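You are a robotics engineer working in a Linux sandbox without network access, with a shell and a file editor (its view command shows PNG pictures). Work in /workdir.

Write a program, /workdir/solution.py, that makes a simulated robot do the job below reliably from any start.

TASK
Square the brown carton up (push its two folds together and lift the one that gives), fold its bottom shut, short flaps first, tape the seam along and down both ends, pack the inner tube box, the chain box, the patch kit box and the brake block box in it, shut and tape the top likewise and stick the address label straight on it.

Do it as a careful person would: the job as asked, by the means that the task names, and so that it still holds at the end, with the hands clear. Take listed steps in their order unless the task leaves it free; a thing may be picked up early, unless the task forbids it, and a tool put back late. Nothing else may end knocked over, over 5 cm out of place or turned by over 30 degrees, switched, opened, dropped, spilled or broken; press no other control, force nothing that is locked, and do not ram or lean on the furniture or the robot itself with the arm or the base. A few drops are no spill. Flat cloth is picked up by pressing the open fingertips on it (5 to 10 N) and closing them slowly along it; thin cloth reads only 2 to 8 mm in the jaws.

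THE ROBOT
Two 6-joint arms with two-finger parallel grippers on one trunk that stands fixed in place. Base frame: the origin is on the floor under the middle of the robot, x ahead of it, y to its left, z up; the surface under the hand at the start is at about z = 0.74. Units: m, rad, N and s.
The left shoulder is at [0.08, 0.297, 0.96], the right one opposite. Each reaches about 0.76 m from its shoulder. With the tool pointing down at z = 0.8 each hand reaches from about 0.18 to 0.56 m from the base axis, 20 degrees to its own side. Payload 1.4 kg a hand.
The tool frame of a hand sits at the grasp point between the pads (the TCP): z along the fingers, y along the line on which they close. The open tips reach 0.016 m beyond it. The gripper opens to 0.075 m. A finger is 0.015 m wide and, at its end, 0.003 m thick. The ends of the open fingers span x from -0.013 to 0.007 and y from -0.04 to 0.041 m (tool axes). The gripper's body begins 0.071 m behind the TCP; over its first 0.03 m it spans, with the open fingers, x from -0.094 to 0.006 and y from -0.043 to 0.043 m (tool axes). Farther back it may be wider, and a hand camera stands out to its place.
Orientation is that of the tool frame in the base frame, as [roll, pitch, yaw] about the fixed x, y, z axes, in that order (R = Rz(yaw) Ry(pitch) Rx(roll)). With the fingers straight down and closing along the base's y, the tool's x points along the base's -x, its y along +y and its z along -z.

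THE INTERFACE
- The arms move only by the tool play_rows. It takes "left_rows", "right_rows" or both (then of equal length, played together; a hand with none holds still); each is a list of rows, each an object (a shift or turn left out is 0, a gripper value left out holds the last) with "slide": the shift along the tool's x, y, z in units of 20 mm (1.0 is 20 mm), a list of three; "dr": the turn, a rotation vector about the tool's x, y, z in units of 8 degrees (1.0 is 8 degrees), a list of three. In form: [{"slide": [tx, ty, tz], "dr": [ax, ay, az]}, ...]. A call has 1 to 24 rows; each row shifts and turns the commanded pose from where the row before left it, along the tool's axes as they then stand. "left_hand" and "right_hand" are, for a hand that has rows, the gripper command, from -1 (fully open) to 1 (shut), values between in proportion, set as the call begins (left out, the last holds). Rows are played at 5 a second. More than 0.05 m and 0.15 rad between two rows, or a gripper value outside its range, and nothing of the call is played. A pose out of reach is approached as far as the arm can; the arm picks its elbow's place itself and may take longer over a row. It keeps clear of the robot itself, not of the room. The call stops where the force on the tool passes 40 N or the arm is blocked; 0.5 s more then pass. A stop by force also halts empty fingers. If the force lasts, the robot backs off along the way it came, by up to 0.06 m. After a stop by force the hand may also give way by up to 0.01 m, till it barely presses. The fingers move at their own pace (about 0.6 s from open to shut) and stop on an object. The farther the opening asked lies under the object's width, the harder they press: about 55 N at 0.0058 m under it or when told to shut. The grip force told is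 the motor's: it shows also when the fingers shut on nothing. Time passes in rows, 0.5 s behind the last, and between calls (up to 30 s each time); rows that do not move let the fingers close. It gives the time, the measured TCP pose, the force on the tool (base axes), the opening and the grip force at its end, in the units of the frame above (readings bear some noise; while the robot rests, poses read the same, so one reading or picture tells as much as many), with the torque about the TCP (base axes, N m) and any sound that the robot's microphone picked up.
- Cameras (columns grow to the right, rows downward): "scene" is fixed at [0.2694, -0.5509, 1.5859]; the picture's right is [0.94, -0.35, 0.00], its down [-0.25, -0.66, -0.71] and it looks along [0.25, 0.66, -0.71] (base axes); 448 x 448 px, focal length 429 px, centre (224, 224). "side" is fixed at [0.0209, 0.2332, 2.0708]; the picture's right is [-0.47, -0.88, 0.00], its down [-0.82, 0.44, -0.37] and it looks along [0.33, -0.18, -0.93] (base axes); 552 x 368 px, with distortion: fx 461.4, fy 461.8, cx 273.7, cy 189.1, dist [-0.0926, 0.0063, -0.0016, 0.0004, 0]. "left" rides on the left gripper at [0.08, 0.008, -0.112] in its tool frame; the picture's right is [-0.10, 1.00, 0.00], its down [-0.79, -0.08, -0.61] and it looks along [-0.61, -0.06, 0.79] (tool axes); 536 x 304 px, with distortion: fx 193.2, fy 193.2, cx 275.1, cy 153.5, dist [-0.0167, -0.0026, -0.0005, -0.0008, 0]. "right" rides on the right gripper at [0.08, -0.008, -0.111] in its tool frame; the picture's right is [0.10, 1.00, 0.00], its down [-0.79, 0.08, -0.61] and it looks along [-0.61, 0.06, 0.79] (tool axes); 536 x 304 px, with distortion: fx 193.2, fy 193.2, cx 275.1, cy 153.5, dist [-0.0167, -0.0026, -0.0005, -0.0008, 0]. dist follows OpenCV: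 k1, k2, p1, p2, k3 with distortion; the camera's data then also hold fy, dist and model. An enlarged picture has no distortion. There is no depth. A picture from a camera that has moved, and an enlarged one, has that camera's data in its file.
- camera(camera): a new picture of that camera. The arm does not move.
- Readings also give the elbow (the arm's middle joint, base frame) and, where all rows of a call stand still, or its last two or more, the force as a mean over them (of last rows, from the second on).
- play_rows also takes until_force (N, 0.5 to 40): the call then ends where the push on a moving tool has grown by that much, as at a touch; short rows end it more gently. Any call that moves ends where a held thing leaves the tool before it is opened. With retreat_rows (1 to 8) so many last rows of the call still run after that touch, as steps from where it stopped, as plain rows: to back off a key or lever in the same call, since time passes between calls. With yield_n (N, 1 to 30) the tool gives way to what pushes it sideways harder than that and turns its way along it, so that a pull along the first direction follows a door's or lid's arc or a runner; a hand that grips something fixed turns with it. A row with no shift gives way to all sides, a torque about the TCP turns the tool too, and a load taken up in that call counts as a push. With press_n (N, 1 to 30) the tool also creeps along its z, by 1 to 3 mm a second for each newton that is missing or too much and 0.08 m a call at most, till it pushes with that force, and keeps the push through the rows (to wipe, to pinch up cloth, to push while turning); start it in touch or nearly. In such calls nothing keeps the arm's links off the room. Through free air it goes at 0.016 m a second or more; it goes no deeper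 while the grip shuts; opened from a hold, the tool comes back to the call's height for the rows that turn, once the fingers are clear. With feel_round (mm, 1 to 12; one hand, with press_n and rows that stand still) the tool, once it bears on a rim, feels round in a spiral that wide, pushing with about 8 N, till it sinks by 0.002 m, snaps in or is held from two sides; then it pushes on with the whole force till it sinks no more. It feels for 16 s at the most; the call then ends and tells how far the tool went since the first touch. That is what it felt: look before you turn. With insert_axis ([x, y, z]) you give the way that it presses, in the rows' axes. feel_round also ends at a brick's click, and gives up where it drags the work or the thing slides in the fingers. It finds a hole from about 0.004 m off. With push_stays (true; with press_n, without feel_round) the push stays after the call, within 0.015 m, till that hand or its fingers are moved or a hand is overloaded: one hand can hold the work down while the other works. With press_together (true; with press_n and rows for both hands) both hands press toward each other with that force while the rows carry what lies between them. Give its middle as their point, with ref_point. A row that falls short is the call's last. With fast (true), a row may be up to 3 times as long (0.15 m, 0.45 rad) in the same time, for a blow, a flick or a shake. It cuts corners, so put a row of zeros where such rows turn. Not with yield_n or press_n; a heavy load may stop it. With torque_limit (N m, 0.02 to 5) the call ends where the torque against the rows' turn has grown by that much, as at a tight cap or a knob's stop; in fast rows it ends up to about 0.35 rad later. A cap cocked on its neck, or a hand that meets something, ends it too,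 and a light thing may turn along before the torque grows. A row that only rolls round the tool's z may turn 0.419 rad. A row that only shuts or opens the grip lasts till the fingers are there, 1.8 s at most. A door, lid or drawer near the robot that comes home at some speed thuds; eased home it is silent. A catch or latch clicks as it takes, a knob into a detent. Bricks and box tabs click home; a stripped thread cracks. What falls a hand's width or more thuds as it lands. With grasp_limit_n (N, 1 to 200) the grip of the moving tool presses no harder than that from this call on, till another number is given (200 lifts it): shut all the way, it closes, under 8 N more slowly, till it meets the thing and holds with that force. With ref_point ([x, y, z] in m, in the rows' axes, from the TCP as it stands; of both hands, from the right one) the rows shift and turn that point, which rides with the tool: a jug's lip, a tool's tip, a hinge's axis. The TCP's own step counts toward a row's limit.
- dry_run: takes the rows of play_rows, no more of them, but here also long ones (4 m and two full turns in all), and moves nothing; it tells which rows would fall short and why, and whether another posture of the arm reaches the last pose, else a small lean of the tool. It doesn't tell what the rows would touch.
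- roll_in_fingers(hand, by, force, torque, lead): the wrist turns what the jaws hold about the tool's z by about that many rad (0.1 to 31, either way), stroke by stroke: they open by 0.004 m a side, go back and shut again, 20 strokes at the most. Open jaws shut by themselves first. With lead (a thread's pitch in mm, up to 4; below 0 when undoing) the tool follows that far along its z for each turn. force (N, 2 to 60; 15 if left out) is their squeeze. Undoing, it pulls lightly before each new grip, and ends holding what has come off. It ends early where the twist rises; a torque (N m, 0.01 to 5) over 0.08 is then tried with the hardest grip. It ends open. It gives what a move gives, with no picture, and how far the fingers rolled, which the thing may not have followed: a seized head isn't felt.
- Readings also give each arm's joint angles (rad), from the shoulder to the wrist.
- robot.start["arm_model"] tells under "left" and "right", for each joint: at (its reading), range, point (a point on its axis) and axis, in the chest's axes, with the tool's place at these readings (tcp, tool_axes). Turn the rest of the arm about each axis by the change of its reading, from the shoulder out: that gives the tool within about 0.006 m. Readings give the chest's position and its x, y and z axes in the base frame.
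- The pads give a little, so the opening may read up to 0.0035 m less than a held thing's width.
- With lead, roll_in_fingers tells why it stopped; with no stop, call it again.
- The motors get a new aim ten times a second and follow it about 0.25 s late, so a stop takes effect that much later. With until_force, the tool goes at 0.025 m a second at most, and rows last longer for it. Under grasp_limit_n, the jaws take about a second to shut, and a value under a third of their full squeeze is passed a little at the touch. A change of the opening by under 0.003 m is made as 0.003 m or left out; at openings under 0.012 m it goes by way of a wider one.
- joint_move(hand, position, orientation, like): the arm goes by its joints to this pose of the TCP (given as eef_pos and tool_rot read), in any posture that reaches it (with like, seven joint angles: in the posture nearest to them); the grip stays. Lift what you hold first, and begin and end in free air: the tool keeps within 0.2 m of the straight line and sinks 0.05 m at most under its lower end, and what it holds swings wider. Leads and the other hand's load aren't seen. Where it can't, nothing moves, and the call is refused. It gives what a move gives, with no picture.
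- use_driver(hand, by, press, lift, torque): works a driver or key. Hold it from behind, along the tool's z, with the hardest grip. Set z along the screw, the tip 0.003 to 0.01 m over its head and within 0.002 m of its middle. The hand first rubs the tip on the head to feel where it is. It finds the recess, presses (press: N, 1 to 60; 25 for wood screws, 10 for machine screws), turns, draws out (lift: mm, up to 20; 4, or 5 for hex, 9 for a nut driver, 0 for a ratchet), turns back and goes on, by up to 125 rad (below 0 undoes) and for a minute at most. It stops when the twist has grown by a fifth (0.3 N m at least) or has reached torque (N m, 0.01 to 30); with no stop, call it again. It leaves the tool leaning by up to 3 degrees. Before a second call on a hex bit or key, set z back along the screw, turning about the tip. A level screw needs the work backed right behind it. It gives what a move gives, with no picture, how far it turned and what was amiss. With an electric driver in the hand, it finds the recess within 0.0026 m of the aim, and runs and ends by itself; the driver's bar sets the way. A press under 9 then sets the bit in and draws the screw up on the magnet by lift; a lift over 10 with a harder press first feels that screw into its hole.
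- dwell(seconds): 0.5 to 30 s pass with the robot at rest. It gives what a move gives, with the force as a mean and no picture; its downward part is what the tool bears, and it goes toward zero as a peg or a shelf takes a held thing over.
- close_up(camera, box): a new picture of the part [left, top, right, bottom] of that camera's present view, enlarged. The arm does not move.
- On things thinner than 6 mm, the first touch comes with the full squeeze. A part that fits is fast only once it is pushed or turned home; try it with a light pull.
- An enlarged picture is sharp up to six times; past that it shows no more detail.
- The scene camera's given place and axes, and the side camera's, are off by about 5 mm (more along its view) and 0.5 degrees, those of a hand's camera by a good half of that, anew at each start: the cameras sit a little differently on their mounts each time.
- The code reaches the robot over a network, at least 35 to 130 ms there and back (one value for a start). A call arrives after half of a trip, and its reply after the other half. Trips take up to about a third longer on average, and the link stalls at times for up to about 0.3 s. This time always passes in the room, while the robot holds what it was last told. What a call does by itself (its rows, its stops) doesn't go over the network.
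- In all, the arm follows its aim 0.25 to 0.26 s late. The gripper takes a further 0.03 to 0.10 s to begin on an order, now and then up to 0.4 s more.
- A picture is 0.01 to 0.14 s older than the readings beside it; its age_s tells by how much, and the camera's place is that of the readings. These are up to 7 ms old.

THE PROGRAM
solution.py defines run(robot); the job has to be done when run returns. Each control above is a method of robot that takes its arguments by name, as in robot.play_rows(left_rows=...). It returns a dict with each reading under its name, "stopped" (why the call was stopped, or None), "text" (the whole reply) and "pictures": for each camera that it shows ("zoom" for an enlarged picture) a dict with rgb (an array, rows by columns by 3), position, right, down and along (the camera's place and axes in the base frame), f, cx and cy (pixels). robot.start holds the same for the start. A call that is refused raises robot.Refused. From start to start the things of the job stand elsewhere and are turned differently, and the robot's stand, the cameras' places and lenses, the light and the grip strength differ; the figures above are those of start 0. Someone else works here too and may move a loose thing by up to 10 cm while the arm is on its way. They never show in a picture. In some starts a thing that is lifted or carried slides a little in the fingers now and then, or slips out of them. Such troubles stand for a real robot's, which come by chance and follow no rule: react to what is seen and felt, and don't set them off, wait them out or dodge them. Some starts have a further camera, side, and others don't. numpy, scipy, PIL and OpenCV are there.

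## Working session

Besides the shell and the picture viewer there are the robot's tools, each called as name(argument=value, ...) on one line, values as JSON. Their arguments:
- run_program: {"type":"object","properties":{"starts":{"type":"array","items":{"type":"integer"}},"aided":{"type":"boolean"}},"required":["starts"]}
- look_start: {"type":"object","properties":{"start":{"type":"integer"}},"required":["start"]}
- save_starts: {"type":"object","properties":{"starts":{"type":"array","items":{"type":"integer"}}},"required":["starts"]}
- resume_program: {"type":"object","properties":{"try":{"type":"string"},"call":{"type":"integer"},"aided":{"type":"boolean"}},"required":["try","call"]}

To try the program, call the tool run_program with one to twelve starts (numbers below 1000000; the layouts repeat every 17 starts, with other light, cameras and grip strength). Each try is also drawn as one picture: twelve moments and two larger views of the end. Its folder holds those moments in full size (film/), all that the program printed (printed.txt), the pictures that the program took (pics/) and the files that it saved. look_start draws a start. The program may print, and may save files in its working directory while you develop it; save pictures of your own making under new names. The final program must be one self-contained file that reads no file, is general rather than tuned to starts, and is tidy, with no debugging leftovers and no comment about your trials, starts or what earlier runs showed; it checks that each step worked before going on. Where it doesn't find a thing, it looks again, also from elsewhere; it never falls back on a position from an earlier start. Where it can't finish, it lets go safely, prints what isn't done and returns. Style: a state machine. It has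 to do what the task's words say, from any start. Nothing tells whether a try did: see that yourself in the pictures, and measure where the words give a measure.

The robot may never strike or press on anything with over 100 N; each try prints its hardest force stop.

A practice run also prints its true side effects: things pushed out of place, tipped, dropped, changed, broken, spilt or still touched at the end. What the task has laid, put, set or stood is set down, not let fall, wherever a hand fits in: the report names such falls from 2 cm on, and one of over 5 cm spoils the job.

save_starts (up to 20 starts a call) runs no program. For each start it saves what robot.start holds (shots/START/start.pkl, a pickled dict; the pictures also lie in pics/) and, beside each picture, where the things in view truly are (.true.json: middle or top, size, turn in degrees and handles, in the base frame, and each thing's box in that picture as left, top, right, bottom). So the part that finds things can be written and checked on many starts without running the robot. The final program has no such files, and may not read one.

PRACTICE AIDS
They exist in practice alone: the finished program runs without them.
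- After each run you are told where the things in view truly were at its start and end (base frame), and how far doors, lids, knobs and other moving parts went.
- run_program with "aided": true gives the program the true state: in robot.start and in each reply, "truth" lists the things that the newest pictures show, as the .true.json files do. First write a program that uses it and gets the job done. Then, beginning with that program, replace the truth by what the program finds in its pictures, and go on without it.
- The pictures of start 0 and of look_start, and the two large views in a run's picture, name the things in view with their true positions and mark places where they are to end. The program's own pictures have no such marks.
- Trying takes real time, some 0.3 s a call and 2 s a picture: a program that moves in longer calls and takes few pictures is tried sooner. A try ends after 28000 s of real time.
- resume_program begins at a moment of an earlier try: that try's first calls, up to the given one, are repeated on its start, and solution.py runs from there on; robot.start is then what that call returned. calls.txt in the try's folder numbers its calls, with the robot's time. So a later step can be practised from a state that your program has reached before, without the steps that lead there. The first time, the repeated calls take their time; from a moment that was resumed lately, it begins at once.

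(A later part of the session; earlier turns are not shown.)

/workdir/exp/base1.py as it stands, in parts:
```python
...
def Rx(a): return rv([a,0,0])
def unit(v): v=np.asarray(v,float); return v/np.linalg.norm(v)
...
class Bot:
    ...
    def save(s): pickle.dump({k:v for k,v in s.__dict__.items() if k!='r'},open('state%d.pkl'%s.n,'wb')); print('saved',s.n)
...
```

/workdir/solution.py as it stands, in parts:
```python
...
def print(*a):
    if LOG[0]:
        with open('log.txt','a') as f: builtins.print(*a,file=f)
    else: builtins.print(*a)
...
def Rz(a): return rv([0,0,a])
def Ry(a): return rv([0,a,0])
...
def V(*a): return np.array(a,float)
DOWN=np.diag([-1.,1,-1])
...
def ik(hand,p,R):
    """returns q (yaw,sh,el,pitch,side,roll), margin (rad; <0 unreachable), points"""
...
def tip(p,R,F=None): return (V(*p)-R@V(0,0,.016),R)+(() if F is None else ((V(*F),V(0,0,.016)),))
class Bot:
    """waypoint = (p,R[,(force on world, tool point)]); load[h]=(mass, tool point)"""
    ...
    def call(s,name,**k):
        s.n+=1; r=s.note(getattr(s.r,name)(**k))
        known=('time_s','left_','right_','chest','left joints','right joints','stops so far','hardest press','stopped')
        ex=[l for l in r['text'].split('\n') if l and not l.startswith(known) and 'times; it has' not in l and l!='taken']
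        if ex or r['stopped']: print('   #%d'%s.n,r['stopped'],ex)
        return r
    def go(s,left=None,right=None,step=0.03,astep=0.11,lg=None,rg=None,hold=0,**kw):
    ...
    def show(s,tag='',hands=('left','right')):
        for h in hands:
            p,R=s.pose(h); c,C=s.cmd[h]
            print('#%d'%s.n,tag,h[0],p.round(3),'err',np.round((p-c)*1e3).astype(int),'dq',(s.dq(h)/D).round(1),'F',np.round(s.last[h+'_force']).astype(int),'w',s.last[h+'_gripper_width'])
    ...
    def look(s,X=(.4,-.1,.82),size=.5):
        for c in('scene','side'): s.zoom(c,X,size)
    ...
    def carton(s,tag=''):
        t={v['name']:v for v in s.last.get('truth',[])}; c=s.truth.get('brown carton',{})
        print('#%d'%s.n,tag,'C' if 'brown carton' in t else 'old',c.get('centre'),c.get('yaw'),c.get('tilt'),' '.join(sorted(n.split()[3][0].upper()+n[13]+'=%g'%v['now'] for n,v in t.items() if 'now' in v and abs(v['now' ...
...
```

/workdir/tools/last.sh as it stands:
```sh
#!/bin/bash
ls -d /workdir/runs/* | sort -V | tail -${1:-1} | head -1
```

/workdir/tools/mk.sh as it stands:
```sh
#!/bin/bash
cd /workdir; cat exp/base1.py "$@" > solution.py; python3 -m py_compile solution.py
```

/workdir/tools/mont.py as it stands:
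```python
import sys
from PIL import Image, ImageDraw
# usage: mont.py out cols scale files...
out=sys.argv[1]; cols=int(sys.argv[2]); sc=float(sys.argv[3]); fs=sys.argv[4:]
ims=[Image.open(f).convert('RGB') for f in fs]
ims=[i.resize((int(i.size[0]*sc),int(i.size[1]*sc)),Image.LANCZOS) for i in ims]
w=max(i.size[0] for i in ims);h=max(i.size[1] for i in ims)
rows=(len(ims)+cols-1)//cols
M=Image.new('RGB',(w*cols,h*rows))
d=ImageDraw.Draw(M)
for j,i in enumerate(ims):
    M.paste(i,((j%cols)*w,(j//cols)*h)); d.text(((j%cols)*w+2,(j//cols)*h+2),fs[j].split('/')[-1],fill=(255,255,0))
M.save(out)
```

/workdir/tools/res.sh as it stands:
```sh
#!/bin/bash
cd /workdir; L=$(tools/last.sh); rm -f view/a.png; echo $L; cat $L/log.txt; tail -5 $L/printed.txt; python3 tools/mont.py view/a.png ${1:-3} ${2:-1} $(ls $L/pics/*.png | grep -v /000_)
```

View /workdir/view/a.png

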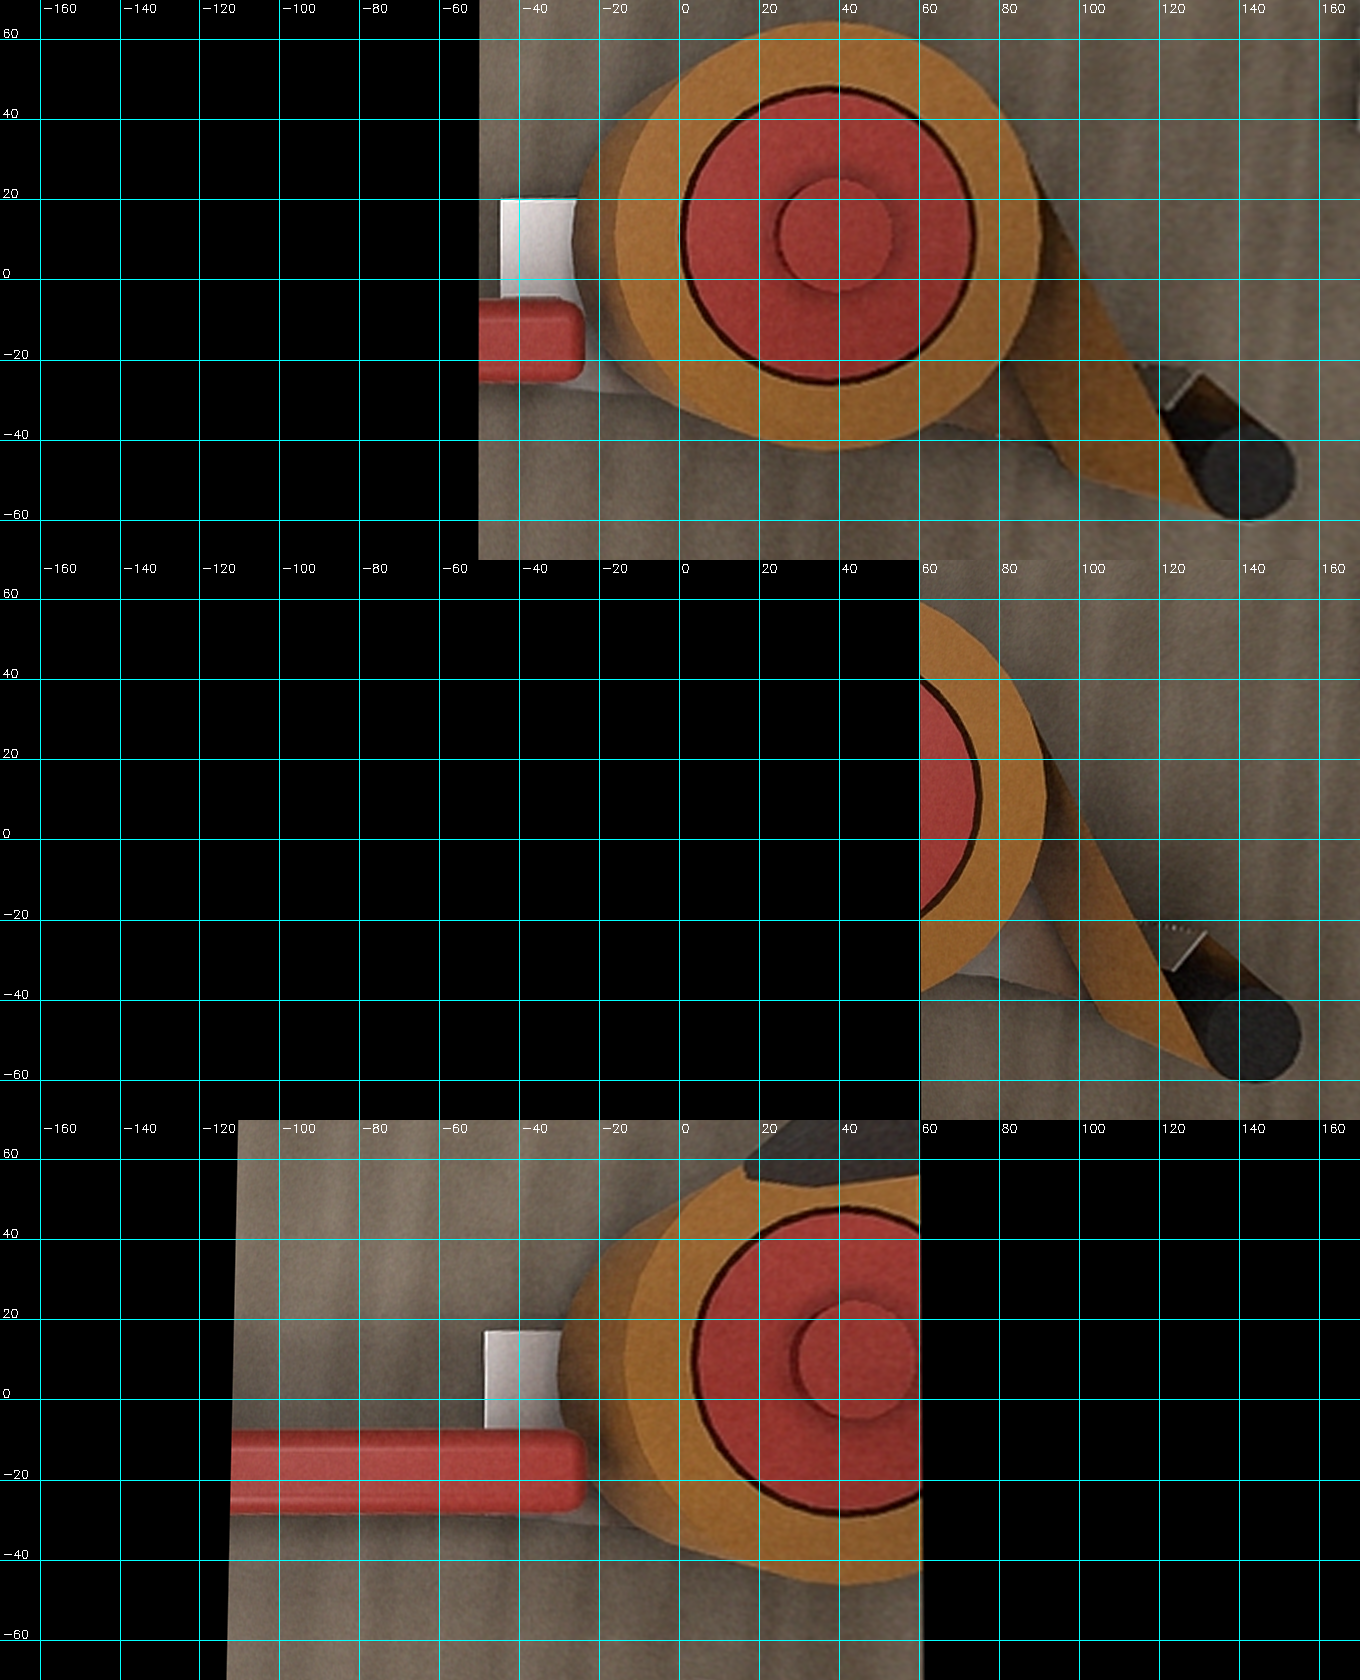

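```bash
cd /workdir
cat exp/e4.py; cat runs/011_start14/log.txt; cat runs/011_start14/printed.txt | cut -c1-600 | tail -30
```

```text
def run(robot):
    b=Bot(robot,'/workdir/runs/010_start14/state28.pkl')
    RL=lambda t:Rx(-t*D)@DOWN; RR=lambda t:Rx(t*D)@DOWN
    x=.409; y=-.042
    def at(a,F,tl=35):
        r=.16; u=unit([0,.22+r*np.cos(a*D),-r*np.sin(a*D)]); 
        b.go(left=tip((x,y+.11,.742),RL(tl),(0,-F*u[1],0)),right=tip((x,y-.11-r*np.cos(a*D),.7415+r*np.sin(a*D)),RR(23),F*u),step=.008); b.show(a); b.carton()
    for a,F in((15,7),(25,4),(40,3),(55,2.5),(70,2.5),(80,2.5),(90,2.5)): at(a,F)
    b.look(); b.save()
    p=b.cmd['right'][0]
    b.go(right=(p+V(0,-.05,.01),None),step=.008); b.carton()
    b.go(right=(p+V(0,-.12,.02),None),step=.008); b.carton()
    b.call('dwell',seconds=10); b.carton()
    b.call('dwell',seconds=20); b.carton(); b.look(); b.save()
#29 15 l [0.412 0.075 0.757] err [ 3 -2  2] dq [ 0.5 -0.   0.3  1.8  4.2  1.9] F [-6 10  1] w 0.0
#29 15 r [ 0.41  -0.313  0.794] err [ 1  0 -4] dq [-0.7  0.7 -0.5 -1.8 -5.3 -2.6] F [  2 -10  -3] w 0.0
#29  C [0.416, -0.043, 0.744] -90.0 1 Wb=168.3 Wl=11.7 Wr=11.7
#30 25 l [0.411 0.078 0.755] err [2 1 0] dq [ 0.4 -0.1  0.3  1.1  2.9  1.3] F [-5  9  2] w 0.0
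#30 25 r [ 0.411 -0.308  0.82 ] err [ 2 -4 -4] dq [-0.5  0.3 -0.2 -1.4 -4.  -2.2] F [ 1 -8 -2] w 0.0
#30  C [0.415, -0.041, 0.751] -90.0 5 Wb=168.3 Wl=11.7 Wr=11.7
#31 40 l [0.411 0.08  0.755] err [2 3 0] dq [ 0.4 -0.2  0.3  1.   2.5  1.2] F [0 6 2] w 0.0
#31 40 r [ 0.413 -0.295  0.852] err [  4 -14  -7] dq [-0.6  0.4 -0.3 -1.4 -5.7 -2.5] F [ 2 -8 -2] w 0.0
#31  C [0.416, -0.039, 0.754] -90.0 7 Wb=160.6 Wl=19.4 Wr=19.4
#32 55 l [0.41  0.081 0.754] err [ 1  3 -1] dq [ 0.3 -0.1  0.2  0.9  2.6  1. ] F [3 4 2] w 0.0
#32 55 r [ 0.41  -0.254  0.883] err [ 1 -4 -4] dq [-0.3  0.4 -0.1 -0.1 -2.7 -1.2] F [ 0 -5 -2] w 0.0
#32  C [0.415, -0.039, 0.743] -90.0 0 Wb=128.9 Wl=51.1 Wr=51.1
#33 70 l [0.411 0.081 0.754] err [ 2  3 -1] dq [ 0.5  0.2 -0.3  1.3  2.1  1.1] F [ 0  5 -1] w 0.0
#33 70 r [ 0.41  -0.217  0.904] err [ 1 -4 -3] dq [-0.4  0.2  0.   0.2 -2.  -1.2] F [ 1 -4  1] w 0.0
#33  C [0.415, -0.04, 0.742] -90.0 0 Wb=112.1 Wl=67.9 Wr=67.9
#34 80 l [0.411 0.081 0.754] err [ 2  3 -2] dq [ 0.4  0.2 -0.3  1.4  2.2  1. ] F [-4  6  2] w 0.0
#34 80 r [ 0.41  -0.186  0.913] err [ 1  0 -1] dq [-0.2  0.1 -0.2  0.5 -1.1 -0.9] F [-2 -2  0] w 0.0
#34  C [0.415, -0.04, 0.743] -90.0 0 Wb=100.3 Wl=79.8 Wr=79.7
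#35 90 l [0.41  0.079 0.753] err [ 1  2 -2] dq [ 0.2  0.2 -0.3  1.3  2.1  1. ] F [-4  2  2] w 0.0
#35 90 r [ 0.409 -0.158  0.917] err [0 0 1] dq [-0.3  0.2 -0.7  1.4 -0.6 -1.1] F [-7 -2 -1] w 0.0
#35  C [0.414, -0.042, 0.743] -90.0 0 Wb=89.8 Wl=90.2 Wr=90.2
saved 37
#38  C [0.413, -0.043, 0.75] -91.0 4 Wb=111 Wl=69 Wr=69
#39  C [0.412, -0.046, 0.742] -91.0 0 Tf=0.7 Wb=150.7 Wl=29.3 Wr=29.3
#40  C [0.412, -0.046, 0.742] -91.0 0 Tf=0.7 Wb=150.7 Wl=29.3 Wr=29.3
#41  C [0.412, -0.046, 0.742] -91.0 0 Tf=0.7 Wb=150.7 Wl=29.3 Wr=29.3
saved 43
```

```bash
cd /workdir; cat > exp/e6.py <<'E'
def run(robot):
    b=Bot(robot,'/workdir/runs/011_start14/state43.pkl')
    R=lambda t:Ry(-t*D)@Rz(90*D)@DOWN
    b.go(left=(b.cmd['left'][0]+V(0,.01,.2),DOWN),right=[(V(.36,-.28,.95),None),tip((.26,-.2,.92),R(25)),tip((.26,-.2,.81),R(25))])
    def at(a,r=.066):
        c=b.truth['brown carton back bottom flap']['pivot']; t=25 if a<100 else 10
        return tip((c[0]-r*np.cos(a*D)-.003*np.sin(a*D),-.19,c[2]+r*np.sin(a*D)-.003*np.cos(a*D)),R(t))
    b.go(right=at(-8)); a0=-8
    for a in(30,60,90,120,150):
        b.go(right=[at(x) for x in np.linspace(a0,a,8)]); b.carton('held%d'%a); b.show('',['right'])
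        if a==90: b.look()
        a0=max(-8,a-75)
        b.go(right=[at(x) for x in np.linspace(a,a0,8)]); b.carton('rel')
    b.call('dwell',seconds=20); b.carton(); b.look()
E
tools/mk.sh exp/e6.py; python3 -c "
from solution import *
for p in((.26,-.2,.92),(.26,-.2,.81),(.36,-.2,.89)): print(ik('right',*tip(p,Ry(-25*D)@Rz(90*D)@DOWN))[:2])"
```

```text
(array([ 0.8639, -0.3873,  2.3913,  0.8435, -0.3272, -0.7558]), np.float64(0.6626726785206847))
(array([ 0.8639, -0.1253,  2.7076,  0.2651, -0.3272, -0.7558]), np.float64(0.3463570433936485))
(array([ 0.5734, -0.0508,  2.2674,  0.5517, -0.2313, -1.0413]), np.float64(0.7866429429304773))
```

resume_program(try="011_start14", call=43, aided=true)

```text
start 14: the program ran to its end; ended at 147 s after 18 calls; force stops 0; side effects: none; picture: runs/013_start14/film.png
truly, at the start (base frame, m): brown carton middle [0.4, -0.04, 0.742], turned -90.0 degrees; inner tube box middle [0.32, 0.155, 0.761], turned 2.0 degrees; brown carton inside top [0.355, -0.04, 0.823], turned -90.0 degrees; chain box middle [0.298, 0.248, 0.755], turned 59.0 degrees; patch kit box middle [0.45, 0.15, 0.752], turned -93.0 degrees; brake block box middle [0.423, 0.265, 0.755], turned -76.0 degrees; address label middle [0.575, 0.19, 0.815], turned -90.0 degrees; brown carton left bottom flap middle [0.313, -0.01, 0.748], turned to 0.0 degrees (shut 90.0, open 0.0); brown carton front bottom flap middle [0.309, -0.04, 0.742], turned to 0.0 degrees (shut 90.0, open 0.0); brown carton back bottom flap middle [0.309, -0.2, 0.751], turned to 0.0 degrees (shut 90.0, open 0.0); brown carton left wall middle [0.4, -0.01, 0.748], turned to 2.0 degrees (shut 90.0, open 0.0); brown carton right bottom flap middle [0.312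, -0.23, 0.745], turned to -0.0 degrees (shut 90.0, open 0.0); brown carton back wall middle [0.4, -0.2, 0.751], turned to 178.0 degrees (shut 90.0, open 0.0); brown carton right wall middle [0.4, -0.23, 0.745], turned to 2.0 degrees (shut 90.0, open 0.0); brown carton left top flap middle [0.487, -0.01, 0.748], turned to 0.0 degrees (shut 90.0, open 0.0); brown carton front top flap middle [0.491, -0.04, 0.742], turned to 0.0 degrees (shut 90.0, open 0.0)
truly, at the end (base frame, m): brown carton middle [0.437, -0.04, 0.742], turned -92.0 degrees; inner tube box middle [0.32, 0.155, 0.761], turned 2.0 degrees; brown carton inside top [0.392, -0.039, 0.823], turned -92.0 degrees; chain box middle [0.298, 0.248, 0.755], turned 59.0 degrees; patch kit box middle [0.45, 0.15, 0.752], turned -93.0 degrees; brake block box middle [0.423, 0.265, 0.755], turned -76.0 degrees; address label middle [0.575, 0.19, 0.815], turned -90.0 degrees; brown carton back bottom flap middle [0.341, -0.191, 0.791], turned to 0.4 degrees (shut 90.0, open 0.0); brown carton right bottom flap middle [0.344, -0.225, 0.765], turned to 0.1 degrees (shut 90.0, open 0.0); brown carton back wall middle [0.432, -0.194, 0.791], turned to 163.6 degrees (shut 90.0, open 0.0); brown carton right wall middle [0.431, -0.228, 0.765], turned to 16.4 degrees (shut 90.0, open 0.0); brown carton back top flap middle [0.524, -0.196, 0.791], turned to 0.0 degrees (shut 90.0, open 0.0); brown carton front bottom flap middle [0.345, -0.038, 0.742], turned to 0.3 degrees (shut 90.0, open 0.0); brown carton right top flap middle [0.519, -0.23, 0.764], turned to -0.0 degrees (shut 90.0, open 0.0); brown carton left wall middle [0.438, -0.006, 0.768], turned to 16.4 degrees (shut 90.0, open 0.0); brown carton left bottom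 flap middle [0.35, -0.004, 0.768], turned to 0.1 degrees (shut 90.0, open 0.0)
truly, parts that move: brown carton left bottom flap turns from 90 (shut) to 0 (open) degrees: 0 at the start, 0 to 0.1 on the way, 0.1 at the end; brown carton front bottom flap turns from 90 (shut) to 0 (open) degrees: 0 at the start, 0 to 0.4 on the way, 0.3 at the end; brown carton back bottom flap turns from 90 (shut) to 0 (open) degrees: 0 at the start, 0 to 0.4 on the way, 0.4 at the end; brown carton left wall turns from 90 (shut) to 0 (open) degrees: 2 at the start, 2 to 90.3 on the way, 16.4 at the end; brown carton right bottom flap turns from 90 (shut) to 0 (open) degrees: -0 at the start, -0 to 0.1 on the way, 0.1 at the end; brown carton back wall turns from 90 (shut) to 0 (open) degrees: 178 at the start, 89.7 to 178 on the way, 163.6 at the end; brown carton right wall turns from 90 (shut) to 0 (open) degrees: 2 at the start, 2 to 90.3 on the way, 16.4 at the end; brown carton left top flap turns from 90 (shut) to 0 (open) degrees: 0 at the start, 0 to 0.1 on the way, 0.1 at the end
```

```bash
cd /workdir; tools/res.sh 4 0.7
```

```text
/workdir/runs/013_start14
#47 held30 C [0.434, -0.041, 0.742] -91.0 0 Wb=149.5 Wl=30.5 Wr=30.5
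#47  r [ 0.301 -0.19   0.867] err [0 0 1] dq [ 0.2 -0.3  0.1 -0.2 -0.5  0.4] F [ 0  0 -2] w 0.0
#48 rel C [0.435, -0.041, 0.742] -91.0 0 Wb=153.8 Wl=26.2 Wr=26.2
#49 held60 C [0.435, -0.041, 0.742] -91.0 0 Wb=156.6 Wl=23.4 Wr=23.4
#49  r [ 0.342 -0.19   0.889] err [2 0 3] dq [-0.1 -0.6  0.2 -0.5 -0.3  0.1] F [-4 -2 -1] w 0.0
#50 rel C [0.436, -0.04, 0.742] -91.0 0 Wb=161.3 Wl=18.7 Wr=18.7
#51 held90 C [0.437, -0.04, 0.742] -92.0 0 Wb=163.6 Wl=16.4 Wr=16.4
#51  r [ 0.373 -0.19   0.879] err [1 0 2] dq [ 0.1 -0.4  0.3 -0.7 -0.5  0.7] F [-4 -2 -1] w 0.0
#54 rel C [0.437, -0.04, 0.742] -92.0 0 Wb=163.6 Wl=16.4 Wr=16.4
#55 held120 C [0.437, -0.04, 0.742] -92.0 0 Tf=0.6 Wb=163.6 Wl=16.4 Wr=16.4
#55  r [ 0.411 -0.191  0.867] err [ 1 -1  2] dq [-0.1 -0.4  0.2 -0.3 -0.2  0. ] F [-5 -1  0] w 0.0
#56 rel C [0.437, -0.04, 0.742] -92.0 0 Wb=163.6 Wl=16.4 Wr=16.4
#57 held150 C [0.437, -0.04, 0.742] -92.0 0 Tf=0.6 Wb=163.6 Wl=16.4 Wr=16.4
#57  r [ 0.431 -0.192  0.844] err [-4 -2  2] dq [ 0.1 -0.5  0.3  0.9 -0.3  0.4] F [-5 -2  0] w 0.0
#58 rel C [0.437, -0.04, 0.742] -92.0 0 Wb=163.6 Wl=16.4 Wr=16.4
#59  C [0.437, -0.04, 0.742] -92.0 0 Wb=163.6 Wl=16.4 Wr=16.4
```

```bash
cd /workdir; cat > exp/e6.py <<'E'
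def run(robot):
    b=Bot(robot,'/workdir/runs/011_start14/state37.pkl')
    RL=lambda t:Rx(-t*D)@DOWN; RR=lambda t:Rx(t*D)@DOWN
    x=.409; y=-.042; tl=35
    def at(a,F=0):
        r=.16; u=unit([0,.22+r*np.cos(a*D),-r*np.sin(a*D)]); 
        b.go(left=tip((x,y+.11,.744),RL(tl),(0,-F*u[1],0)),right=tip((x,y-.113-r*np.cos(a*D),.7415+r*np.sin(a*D)),RR(23),F*u),step=.008); b.carton(a)
    for a in(85,80,70,60,50,40,30): at(a)
    for a in(45,60,75,90): at(a,2)
    b.call('dwell',seconds=30)
    for a in(80,70,60,50,40,30): at(a)
    for a in(45,60,75,90): at(a,2)
    y=-.14; at(90,2); tl=55; at(90,2); b.save()
    for a in(100,110,120): at(a,2.5); b.show()
    b.look()
    for a in(110,100,90,80,70,60,50): at(a)
    b.save()
E
tools/mk.sh exp/e6.py
```

```text
(no output)
```

resume_program(try="011_start14", call=37, aided=true)

```text
start 14: the program ran to its end; ended at 142 s after 36 calls; force stops 0; side effects: spares carton left is still touched; picture: runs/014_start14/film.png
truly, at the start (base frame, m): brown carton middle [0.4, -0.04, 0.742], turned -90.0 degrees; inner tube box middle [0.32, 0.155, 0.761], turned 2.0 degrees; brown carton inside top [0.355, -0.04, 0.823], turned -90.0 degrees; chain box middle [0.298, 0.248, 0.755], turned 59.0 degrees; patch kit box middle [0.45, 0.15, 0.752], turned -93.0 degrees; brake block box middle [0.423, 0.265, 0.755], turned -76.0 degrees; address label middle [0.575, 0.19, 0.815], turned -90.0 degrees; brown carton left bottom flap middle [0.313, -0.01, 0.748], turned to 0.0 degrees (shut 90.0, open 0.0); brown carton front bottom flap middle [0.309, -0.04, 0.742], turned to 0.0 degrees (shut 90.0, open 0.0); brown carton back bottom flap middle [0.309, -0.2, 0.751], turned to 0.0 degrees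 (shut 90.0, open 0.0); brown carton left wall middle [0.4, -0.01, 0.748], turned to 2.0 degrees (shut 90.0, open 0.0); brown carton right bottom flap middle [0.312, -0.23, 0.745], turned to -0.0 degrees (shut 90.0, open 0.0); brown carton back wall middle [0.4, -0.2, 0.751], turned to 178.0 degrees (shut 90.0, open 0.0); brown carton right wall middle [0.4, -0.23, 0.745], turned to 2.0 degrees (shut 90.0, open 0.0); brown carton left top flap middle [0.487, -0.01, 0.748], turned to 0.0 degrees (shut 90.0, open 0.0); brown carton front top flap middle [0.491, -0.04, 0.742], turned to 0.0 degrees (shut 90.0, open 0.0)
truly, at the end (base frame, m): brown carton middle [0.418, -0.141, 0.742], turned -88.0 degrees; inner tube box middle [0.32, 0.155, 0.761], turned 2.0 degrees; brown carton inside top [0.373, -0.142, 0.823], turned -88.0 degrees; chain box middle [0.298, 0.248, 0.755], turned 59.0 degrees; patch kit box middle [0.45, 0.15, 0.752], turned -93.0 degrees; brake block box middle [0.423, 0.265, 0.755], turned -76.0 degrees; address label middle [0.575, 0.19, 0.815], turned -90.0 degrees; brown carton left wall middle [0.416, -0.102, 0.781], turned to 26.3 degrees (shut 90.0, open 0.0); brown carton back wall middle [0.422, -0.284, 0.816], turned to 153.7 degrees (shut 90.0, open 0.0); brown carton right wall middle [0.424, -0.323, 0.777], turned to 26.3 degrees (shut 90.0, open 0.0); brown carton left bottom flap middle [0.329, -0.104, 0.781], turned to 0.0 degrees (shut 90.0, open 0.0); brown carton back bottom flap middle [0.331, -0.287, 0.816], turned to 0.0 degrees (shut 90.0, open 0.0); brown carton left top flap middle [0.504, -0.099, 0.781], turned to 0.0 degrees (shut 90.0, open 0.0); brown carton right bottom flap middle [0.336, -0.326, 0.777], turned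 to 0.0 degrees (shut 90.0, open 0.0); brown carton back top flap middle [0.514, -0.281, 0.816], turned to 0.0 degrees (shut 90.0, open 0.0); red tape gun middle [0.448, -0.433, 0.769], turned 5.0 degrees
truly, parts that move: brown carton left bottom flap turns from 90 (shut) to 0 (open) degrees: 0 at the start, 0 to 0 on the way, 0 at the end; brown carton front bottom flap turns from 90 (shut) to 0 (open) degrees: 0 at the start, 0 to 0.2 on the way, 0.2 at the end; brown carton back bottom flap turns from 90 (shut) to 0 (open) degrees: 0 at the start, 0 to 0 on the way, 0 at the end; brown carton left wall turns from 90 (shut) to 0 (open) degrees: 2 at the start, 2 to 90.3 on the way, 26.3 at the end; brown carton right bottom flap turns from 90 (shut) to 0 (open) degrees: -0 at the start, -0 to 0.1 on the way, 0 at the end; brown carton back wall turns from 90 (shut) to 0 (open) degrees: 178 at the start, 89.7 to 178 on the way, 153.7 at the end; brown carton right wall turns from 90 (shut) to 0 (open) degrees: 2 at the start, 2 to 90.3 on the way, 26.3 at the end; brown carton left top flap turns from 90 (shut) to 0 (open) degrees: 0 at the start, 0 to 0 on the way, 0 at the end
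```

```bash
cd /workdir; tools/res.sh 4 0.7
```

```text
/workdir/runs/014_start14
#38 85 C [0.414, -0.042, 0.743] -90.0 0 Wb=95.2 Wl=84.8 Wr=84.8
#39 80 C [0.413, -0.042, 0.743] -90.0 0 Wb=100.3 Wl=79.7 Wr=79.7
#40 70 C [0.412, -0.042, 0.743] -91.0 0 Wb=111.3 Wl=68.7 Wr=68.7
#41 60 C [0.412, -0.042, 0.742] -91.0 0 Wb=149.9 Wl=30.1 Wr=30.1
#42 50 C [0.412, -0.042, 0.742] -91.0 0 Wb=149.9 Wl=30.1 Wr=30.1
#43 40 C [0.412, -0.042, 0.742] -91.0 0 Wb=149.9 Wl=30.1 Wr=30.1
#44 30 C [0.412, -0.042, 0.742] -91.0 0 Wb=150.5 Wl=29.5 Wr=29.5
#45 45 C [0.413, -0.045, 0.743] -91.0 0 Wb=150.8 Wl=29.2 Wr=29.2
#46 60 C [0.412, -0.046, 0.742] -90.0 0 Wb=150.8 Wl=29.2 Wr=29.2
#47 75 C [0.413, -0.046, 0.742] -91.0 0 Wb=150.9 Wl=29.1 Wr=29.1
#48 90 C [0.413, -0.046, 0.742] -91.0 0 Wb=150.9 Wl=29.1 Wr=29.1
#50 80 C [0.413, -0.047, 0.742] -91.0 0 Wb=150.9 Wl=29.1 Wr=29.1
#51 70 C [0.413, -0.047, 0.742] -91.0 0 Wb=150.9 Wl=29.1 Wr=29.1
#52 60 C [0.413, -0.047, 0.742] -91.0 0 Wb=150.9 Wl=29.1 Wr=29.1
#53 50 C [0.413, -0.047, 0.742] -91.0 0 Wb=150.9 Wl=29.1 Wr=29.1
#54 40 C [0.413, -0.047, 0.742] -91.0 0 Wb=150.9 Wl=29.1 Wr=29.1
#55 30 C [0.413, -0.047, 0.742] -91.0 0 Wb=150.9 Wl=29.1 Wr=29.1
#56 45 C [0.414, -0.047, 0.742] -91.0 0 Wb=151.1 Wl=28.9 Wr=28.9
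#57 60 C [0.414, -0.048, 0.742] -91.0 0 Wb=151.1 Wl=28.9 Wr=28.9
#58 75 C [0.413, -0.048, 0.742] -91.0 0 Wb=151.1 Wl=28.9 Wr=28.9
#59 90 C [0.413, -0.048, 0.742] -91.0 0 Wb=151.1 Wl=28.9 Wr=28.9
#60 90 C [0.417, -0.14, 0.742] -88.0 0 Wb=153.6 Wl=26.4 Wr=26.4
#61 90 C [0.417, -0.14, 0.742] -88.0 0 Wb=153.7 Wl=26.3 Wr=26.3
saved 61
#62 100 C [0.418, -0.14, 0.742] -88.0 0 Wb=153.7 Wl=26.3 Wr=26.3
#62  l [ 0.409 -0.019  0.757] err [ 0 -2  4] dq [ 0.1 -0.1 -0.1  0.4 -0.3  0.4] F [0 1 3] w 0.0
#62  r [ 0.408 -0.228  0.915] err [-1  3  1] dq [ 0.   0.  -0.3  0.8 -0.1 -0.8] F [ 2 -2  2] w 0.0
#63 110 C [0.418, -0.141, 0.742] -88.0 0 Wb=153.7 Wl=26.3 Wr=26.3
#63  l [ 0.409 -0.019  0.757] err [ 0 -3  4] dq [ 0.1  0.  -0.3  0.4 -0.4  0.5] F [-4  4  5] w 0.0
#63  r [ 0.408 -0.201  0.908] err [-1  4  1] dq [ 0.  -0.1 -0.   0.7  0.1 -0.4] F [0 0 0] w 0.0
#64 120 C [0.418, -0.141, 0.742] -88.0 0 Wb=153.7 Wl=26.3 Wr=26.3
#64  l [ 0.409 -0.019  0.757] err [ 0 -3  4] dq [ 0.1  0.  -0.3  0.4 -0.4  0.5] F [0 1 3] w 0.0
#64  r [ 0.408 -0.176  0.897] err [-1  3  2] dq [-0.1 -0.2 -0.1  0.7  0.5 -0.6] F [0 0 2] w 0.0
#67 110 C [0.418, -0.141, 0.742] -88.0 0 Wb=153.7 Wl=26.3 Wr=26.3
#68 100 C [0.418, -0.141, 0.742] -88.0 0 Wb=153.7 Wl=26.3 Wr=26.3
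#69 90 C [0.418, -0.141, 0.742] -88.0 0 Wb=153.7 Wl=26.3 Wr=26.3
#70 80 C [0.418, -0.141, 0.742] -88.0 0 Wb=153.7 Wl=26.3 Wr=26.3
#71 70 C [0.418, -0.141, 0.742] -88.0 0 Wb=153.7 Wl=26.3 Wr=26.3
#72 60 C [0.418, -0.141, 0.742] -88.0 0 Wb=153.7 Wl=26.3 Wr=26.3
#73 50 C [0.418, -0.141, 0.742] -88.0 0 Wb=153.7 Wl=26.3 Wr=26.3
saved 73
```

```bash
cd /workdir; cat > exp/e6.py <<'E'
def run(robot):
    b=Bot(robot,'/workdir/runs/011_start14/state37.pkl')
    RL=lambda t:Rx(-t*D)@DOWN; RR=lambda t:Rx(t*D)@DOWN
    x=.409; y=-.042; tl=35
    def at(a,F=0):
        r=.16; u=unit([0,.22+r*np.cos(a*D),-r*np.sin(a*D)]); 
        b.go(left=tip((x,y+.11,.746),RL(tl),(0,-F*u[1],0)),right=tip((x,y-.113-r*np.cos(a*D),.7415+r*np.sin(a*D)-.015),RR(23),F*u),step=.008); b.carton(a)
    for a in(88,80,70,60,50,40,30): at(a)
    for a in(45,60,75,90): at(a,1)
    b.call('dwell',seconds=30)
    for a in(80,70,60,50,40): at(a)
    for a in(60,75,90): at(a,1)
    y=-.14; at(90,1); tl=55; at(90,1); b.save()
    for a in(100,110,120): at(a,2.5); b.show()
    b.look()
    for a in(110,100,90,80,70,60,50): at(a)
    b.save()
E
tools/mk.sh exp/e6.py
```

```text
(no output)
```

resume_program(try="011_start14", call=37, aided=true)

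```text
start 14: the program ran to its end; ended at 139 s after 34 calls; force stops 0; side effects: none; picture: runs/015_start14/film.png
truly, at the start (base frame, m): brown carton middle [0.4, -0.04, 0.742], turned -90.0 degrees; inner tube box middle [0.32, 0.155, 0.761], turned 2.0 degrees; brown carton inside top [0.355, -0.04, 0.823], turned -90.0 degrees; chain box middle [0.298, 0.248, 0.755], turned 59.0 degrees; patch kit box middle [0.45, 0.15, 0.752], turned -93.0 degrees; brake block box middle [0.423, 0.265, 0.755], turned -76.0 degrees; address label middle [0.575, 0.19, 0.815], turned -90.0 degrees; brown carton left bottom flap middle [0.313, -0.01, 0.748], turned to 0.0 degrees (shut 90.0, open 0.0); brown carton front bottom flap middle [0.309, -0.04, 0.742], turned to 0.0 degrees (shut 90.0, open 0.0); brown carton back bottom flap middle [0.309, -0.2, 0.751], turned to 0.0 degrees (shut 90.0, open 0.0); brown carton left wall middle [0.4, -0.01, 0.748], turned to 2.0 degrees (shut 90.0, open 0.0); brown carton right bottom flap middle [0.312, -0.23, 0.745], turned to -0.0 degrees (shut 90.0, open 0.0); brown carton back wall middle [0.4, -0.2, 0.751], turned to 178.0 degrees (shut 90.0, open 0.0); brown carton right wall middle [0.4, -0.23, 0.745], turned to 2.0 degrees (shut 90.0, open 0.0); brown carton left top flap middle [0.487, -0.01, 0.748], turned to 0.0 degrees (shut 90.0, open 0.0); brown carton front top flap middle [0.491, -0.04, 0.742], turned to 0.0 degrees (shut 90.0, open 0.0)
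truly, at the end (base frame, m): brown carton middle [0.412, -0.155, 0.742], turned -92.0 degrees; inner tube box middle [0.32, 0.155, 0.761], turned 2.0 degrees; chain box middle [0.298, 0.248, 0.755], turned 59.0 degrees; patch kit box middle [0.45, 0.15, 0.752], turned -93.0 degrees; brake block box middle [0.423, 0.265, 0.755], turned -76.0 degrees; address label middle [0.575, 0.19, 0.815], turned -90.0 degrees; brown carton right wall middle [0.407, -0.294, 0.818], turned to 69.9 degrees (shut 90.0, open 0.0); brown carton left wall middle [0.415, -0.071, 0.819], turned to 69.9 degrees (shut 90.0, open 0.0); brown carton left bottom flap middle [0.327, -0.068, 0.819], turned to 0.0 degrees (shut 90.0, open 0.0); brown carton right top flap middle [0.494, -0.297, 0.818], turned to -0.0 degrees (shut 90.0, open 0.0); brown carton right bottom flap middle [0.319, -0.291, 0.818], turned to 0.1 degrees (shut 90.0, open 0.0); brown carton left top flap middle [0.502, -0.075, 0.819], turned to 1.2 degrees (shut 90.0, open 0.0); red tape gun middle [0.448, -0.433, 0.769], turned 5.0 degrees; brown carton back wall middle [0.41, -0.21, 0.896], turned to 110.1 degrees (shut 90.0, open 0.0); brown carton front bottom flap middle [0.321, -0.152, 0.742], turned to 0.2 degrees (shut 90.0, open 0.0); brown carton front top flap middle [0.503, -0.158, 0.742], turned to 0.0 degrees (shut 90.0, open 0.0)
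truly, parts that move: brown carton left bottom flap turns from 90 (shut) to 0 (open) degrees: 0 at the start, 0 to 0 on the way, 0 at the end; brown carton front bottom flap turns from 90 (shut) to 0 (open) degrees: 0 at the start, 0 to 0.2 on the way, 0.2 at the end; brown carton back bottom flap turns from 90 (shut) to 0 (open) degrees: 0 at the start, 0 to 0 on the way, 0 at the end; brown carton left wall turns from 90 (shut) to 0 (open) degrees: 2 at the start, 2 to 129.5 on the way, 69.9 at the end; brown carton right bottom flap turns from 90 (shut) to 0 (open) degrees: -0 at the start, -0 to 0.1 on the way, 0.1 at the end; brown carton back wall turns from 90 (shut) to 0 (open) degrees: 178 at the start, 50.5 to 178 on the way, 110.1 at the end; brown carton right wall turns from 90 (shut) to 0 (open) degrees: 2 at the start, 2 to 129.5 on the way, 69.9 at the end; brown carton left top flap turns from 90 (shut) to 0 (open) degrees: 0 at the start, 0 to 1.2 on the way, 1.2 at the end
```

```bash
cd /workdir; tools/res.sh 4 0.7
```

```text
/workdir/runs/015_start14
#38 88 C [0.414, -0.042, 0.743] -90.0 1 Wb=87.7 Wl=92.3 Wr=92.3
#39 80 C [0.414, -0.042, 0.743] -90.0 0 Wb=94.9 Wl=85.1 Wr=85.1
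#40 70 C [0.413, -0.042, 0.742] -90.0 0 Wb=108.3 Wl=71.7 Wr=71.7
#41 60 C [0.413, -0.04, 0.742] -90.0 0 Wb=126 Wl=54 Wr=54
#42 50 C [0.412, -0.039, 0.742] -90.0 0 Wb=136.3 Wl=43.7 Wr=43.7
#43 40 C [0.412, -0.039, 0.742] -90.0 0 Wb=145.9 Wl=34.1 Wr=34.1
#44 30 C [0.412, -0.039, 0.742] -90.0 0 Wb=155.3 Wl=24.7 Wr=24.7
#45 45 C [0.412, -0.038, 0.742] -90.0 0 Wb=143.5 Wl=36.5 Wr=36.5
#46 60 C [0.412, -0.037, 0.742] -90.0 0 Wb=129.7 Wl=50.3 Wr=50.3
#47 75 C [0.412, -0.037, 0.743] -90.0 0 Wb=112.2 Wl=67.8 Wr=67.8
#48 90 C [0.412, -0.037, 0.743] -90.0 1 Wb=87.6 Wl=92.4 Wr=92.4
#50 80 C [0.411, -0.038, 0.743] -90.0 1 Wb=95.4 Wl=84.6 Wr=84.6
#51 70 C [0.411, -0.038, 0.743] -90.0 0 Wb=110.4 Wl=69.7 Wr=69.6
#52 60 C [0.411, -0.038, 0.742] -90.0 0 Wb=125.5 Wl=54.5 Wr=54.5
#53 50 C [0.411, -0.037, 0.742] -90.0 0 Wb=136.1 Wl=43.9 Wr=43.9
#54 40 C [0.411, -0.037, 0.742] -90.0 0 Wb=146 Wl=34 Wr=34
#55 60 C [0.411, -0.037, 0.742] -90.0 0 Wb=129.6 Wl=50.4 Wr=50.4
#56 75 C [0.411, -0.036, 0.743] -90.0 0 Wb=113.2 Wl=66.8 Wr=66.8
#57 90 C [0.411, -0.036, 0.743] -90.0 1 Wb=86.5 Wl=93.5 Wr=93.5
#58 90 C [0.41, -0.132, 0.744] -91.0 1 Wb=85.5 Wl=94.6 Wr=94.6
#59 90 C [0.41, -0.132, 0.743] -91.0 1 Wb=86 Wl=94 Wr=94
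saved 59
#60 100 C [0.411, -0.137, 0.744] -91.0 1 Wb=74.4 Wl=105.6 Wr=105.6
#60  l [ 0.41  -0.014  0.752] err [ 1  3 -3] dq [ 0.2 -0.2  0.3  1.7  2.2  1.1] F [3 2 0] w 0.0
#60  r [ 0.406 -0.217  0.909] err [-3 14 10] dq [ 0.1 -0.5 -0.5  1.8  3.7  0.3] F [-3  0  9] w 0.0
#61 110 C [0.411, -0.139, 0.745] -91.0 1 Wb=63.1 Wl=116.9 Wr=116.9
#61  l [ 0.41  -0.016  0.752] err [ 1  1 -3] dq [ 0.  -0.1  0.1  1.2  1.9  0.9] F [-3  3  3] w 0.0
#61  r [ 0.407 -0.192  0.9  ] err [-2 13  9] dq [ 0.1 -0.1 -0.7  1.6  3.4  0.2] F [0 0 8] w 0.0
#62 120 C [0.41, -0.152, 0.747] -92.0 3 Tl=1.2 Wb=50.8 Wl=129.2 Wr=129.2
#62  l [ 0.41  -0.017  0.754] err [ 1  0 -1] dq [ 0.  -0.1  0.1  1.   1.5  0.1] F [ 2  0 -1] w 0.0
#62  r [ 0.406 -0.174  0.886] err [-3  5  6] dq [-0.1 -0.3 -0.6  2.   1.3 -0.5] F [-1 -1  6] w 0.0
#65 110 C [0.411, -0.155, 0.742] -92.0 0 Tl=1.2 Wb=60.2 Wl=119.8 Wr=119.8
#66 100 C [0.411, -0.155, 0.742] -92.0 0 Tl=1.2 Wb=71.2 Wl=108.8 Wr=108.8
#67 90 C [0.412, -0.155, 0.742] -92.0 0 Tl=1.2 Wb=82 Wl=98 Wr=98
#68 80 C [0.412, -0.155, 0.742] -92.0 0 Tl=1.2 Wb=92.7 Wl=87.3 Wr=87.3
#69 70 C [0.412, -0.155, 0.742] -92.0 0 Tl=1.2 Wb=103.7 Wl=76.3 Wr=76.3
#70 60 C [0.412, -0.155, 0.742] -92.0 0 Tl=1.2 Wb=110 Wl=70 Wr=70
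#71 50 C [0.412, -0.155, 0.742] -92.0 0 Tl=1.2 Wb=110.1 Wl=69.9 Wr=69.9
saved 71
```

```bash
cd /workdir
cat > exp/e6.py <<'E'
def run(robot):
    b=Bot(robot,'/workdir/runs/015_start14/state59.pkl')
    RL=lambda t:Rx(-t*D)@DOWN; RR=lambda t:Rx(t*D)@DOWN
    x=.409; y=-.135
    def at(a,r=.148):
        b.go(right=tip((x,y-.11-r*np.cos(a*D)-.006*np.sin(a*D),.7435+r*np.sin(a*D)-.006*np.cos(a*D)),RR(23)),step=.008); b.carton(a); b.show('',['right'])
    at(100); at(110)
    b.go(left=(b.cmd['left'][0]+V(0,.02,.02),None)); b.carton()
    b.go(left=(b.cmd['left'][0]+V(0,.16,.16),RL(20))); b.carton()
    for a in(120,130,140,145): at(a)
    b.look()
    for a in(130,110,100,90,80,70): at(a)
    b.go(right=(b.cmd['right'][0]+V(0,-.03,0),None)); b.carton()
    b.save()
E
tools/mk.sh exp/e6.py
```

```text
(no output)
```

resume_program(try="015_start14", call=59, aided=true)

```text
start 14: the program ran to its end; ended at 146 s after 17 calls; force stops 0; side effects: none; picture: runs/016_start14/film.png
truly, at the start (base frame, m): brown carton middle [0.4, -0.04, 0.742], turned -90.0 degrees; inner tube box middle [0.32, 0.155, 0.761], turned 2.0 degrees; brown carton inside top [0.355, -0.04, 0.823], turned -90.0 degrees; chain box middle [0.298, 0.248, 0.755], turned 59.0 degrees; patch kit box middle [0.45, 0.15, 0.752], turned -93.0 degrees; brake block box middle [0.423, 0.265, 0.755], turned -76.0 degrees; address label middle [0.575, 0.19, 0.815], turned -90.0 degrees; brown carton left bottom flap middle [0.313, -0.01, 0.748], turned to 0.0 degrees (shut 90.0, open 0.0); brown carton front bottom flap middle [0.309, -0.04, 0.742], turned to 0.0 degrees (shut 90.0, open 0.0); brown carton back bottom flap middle [0.309, -0.2, 0.751], turned to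 0.0 degrees (shut 90.0, open 0.0); brown carton left wall middle [0.4, -0.01, 0.748], turned to 2.0 degrees (shut 90.0, open 0.0); brown carton right bottom flap middle [0.312, -0.23, 0.745], turned to -0.0 degrees (shut 90.0, open 0.0); brown carton back wall middle [0.4, -0.2, 0.751], turned to 178.0 degrees (shut 90.0, open 0.0); brown carton right wall middle [0.4, -0.23, 0.745], turned to 2.0 degrees (shut 90.0, open 0.0); brown carton left top flap middle [0.487, -0.01, 0.748], turned to 0.0 degrees (shut 90.0, open 0.0); brown carton front top flap middle [0.491, -0.04, 0.742], turned to 0.0 degrees (shut 90.0, open 0.0)
truly, at the end (base frame, m): brown carton middle [0.41, -0.116, 0.742], turned -92.0 degrees; inner tube box middle [0.32, 0.155, 0.761], turned 2.0 degrees; brown carton inside top [0.366, -0.115, 0.823], turned -92.0 degrees; chain box middle [0.298, 0.248, 0.755], turned 59.0 degrees; patch kit box middle [0.45, 0.15, 0.752], turned -93.0 degrees; brake block box middle [0.423, 0.265, 0.755], turned -76.0 degrees; address label middle [0.575, 0.19, 0.815], turned -90.0 degrees; brown carton right wall middle [0.406, -0.234, 0.823], turned to 85.8 degrees (shut 90.0, open 0.0); brown carton right top flap middle [0.494, -0.237, 0.823], turned to -0.0 degrees (shut 90.0, open 0.0); brown carton right bottom flap middle [0.319, -0.231, 0.823], turned to 0.1 degrees (shut 90.0, open 0.0); red tape gun middle [0.448, -0.433, 0.769], turned 5.0 degrees; brown carton left wall middle [0.413, -0.01, 0.824], turned to 85.8 degrees (shut 90.0, open 0.0); brown carton back wall middle [0.41, -0.128, 0.905], turned to 94.2 degrees (shut 90.0, open 0.0); brown carton left bottom flap middle [0.326, -0.008, 0.824], turned to 0.0 degrees (shut 90.0, open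 0.0); brown carton left top flap middle [0.501, -0.013, 0.824], turned to 0.0 degrees (shut 90.0, open 0.0); brown carton back top flap middle [0.501, -0.131, 0.905], turned to 0.0 degrees (shut 90.0, open 0.0)
truly, parts that move: brown carton left bottom flap turns from 90 (shut) to 0 (open) degrees: 0 at the start, 0 to 0 on the way, 0 at the end; brown carton front bottom flap turns from 90 (shut) to 0 (open) degrees: 0 at the start, 0 to 0.2 on the way, 0.2 at the end; brown carton back bottom flap turns from 90 (shut) to 0 (open) degrees: 0 at the start, 0 to 0 on the way, 0 at the end; brown carton left wall turns from 90 (shut) to 0 (open) degrees: 2 at the start, 2 to 135 on the way, 85.8 at the end; brown carton right bottom flap turns from 90 (shut) to 0 (open) degrees: -0 at the start, -0 to 0.1 on the way, 0.1 at the end; brown carton back wall turns from 90 (shut) to 0 (open) degrees: 178 at the start, 45 to 178 on the way, 94.2 at the end; brown carton right wall turns from 90 (shut) to 0 (open) degrees: 2 at the start, 2 to 135 on the way, 85.8 at the end; brown carton left top flap turns from 90 (shut) to 0 (open) degrees: 0 at the start, 0 to 0 on the way, 0 at the end
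```

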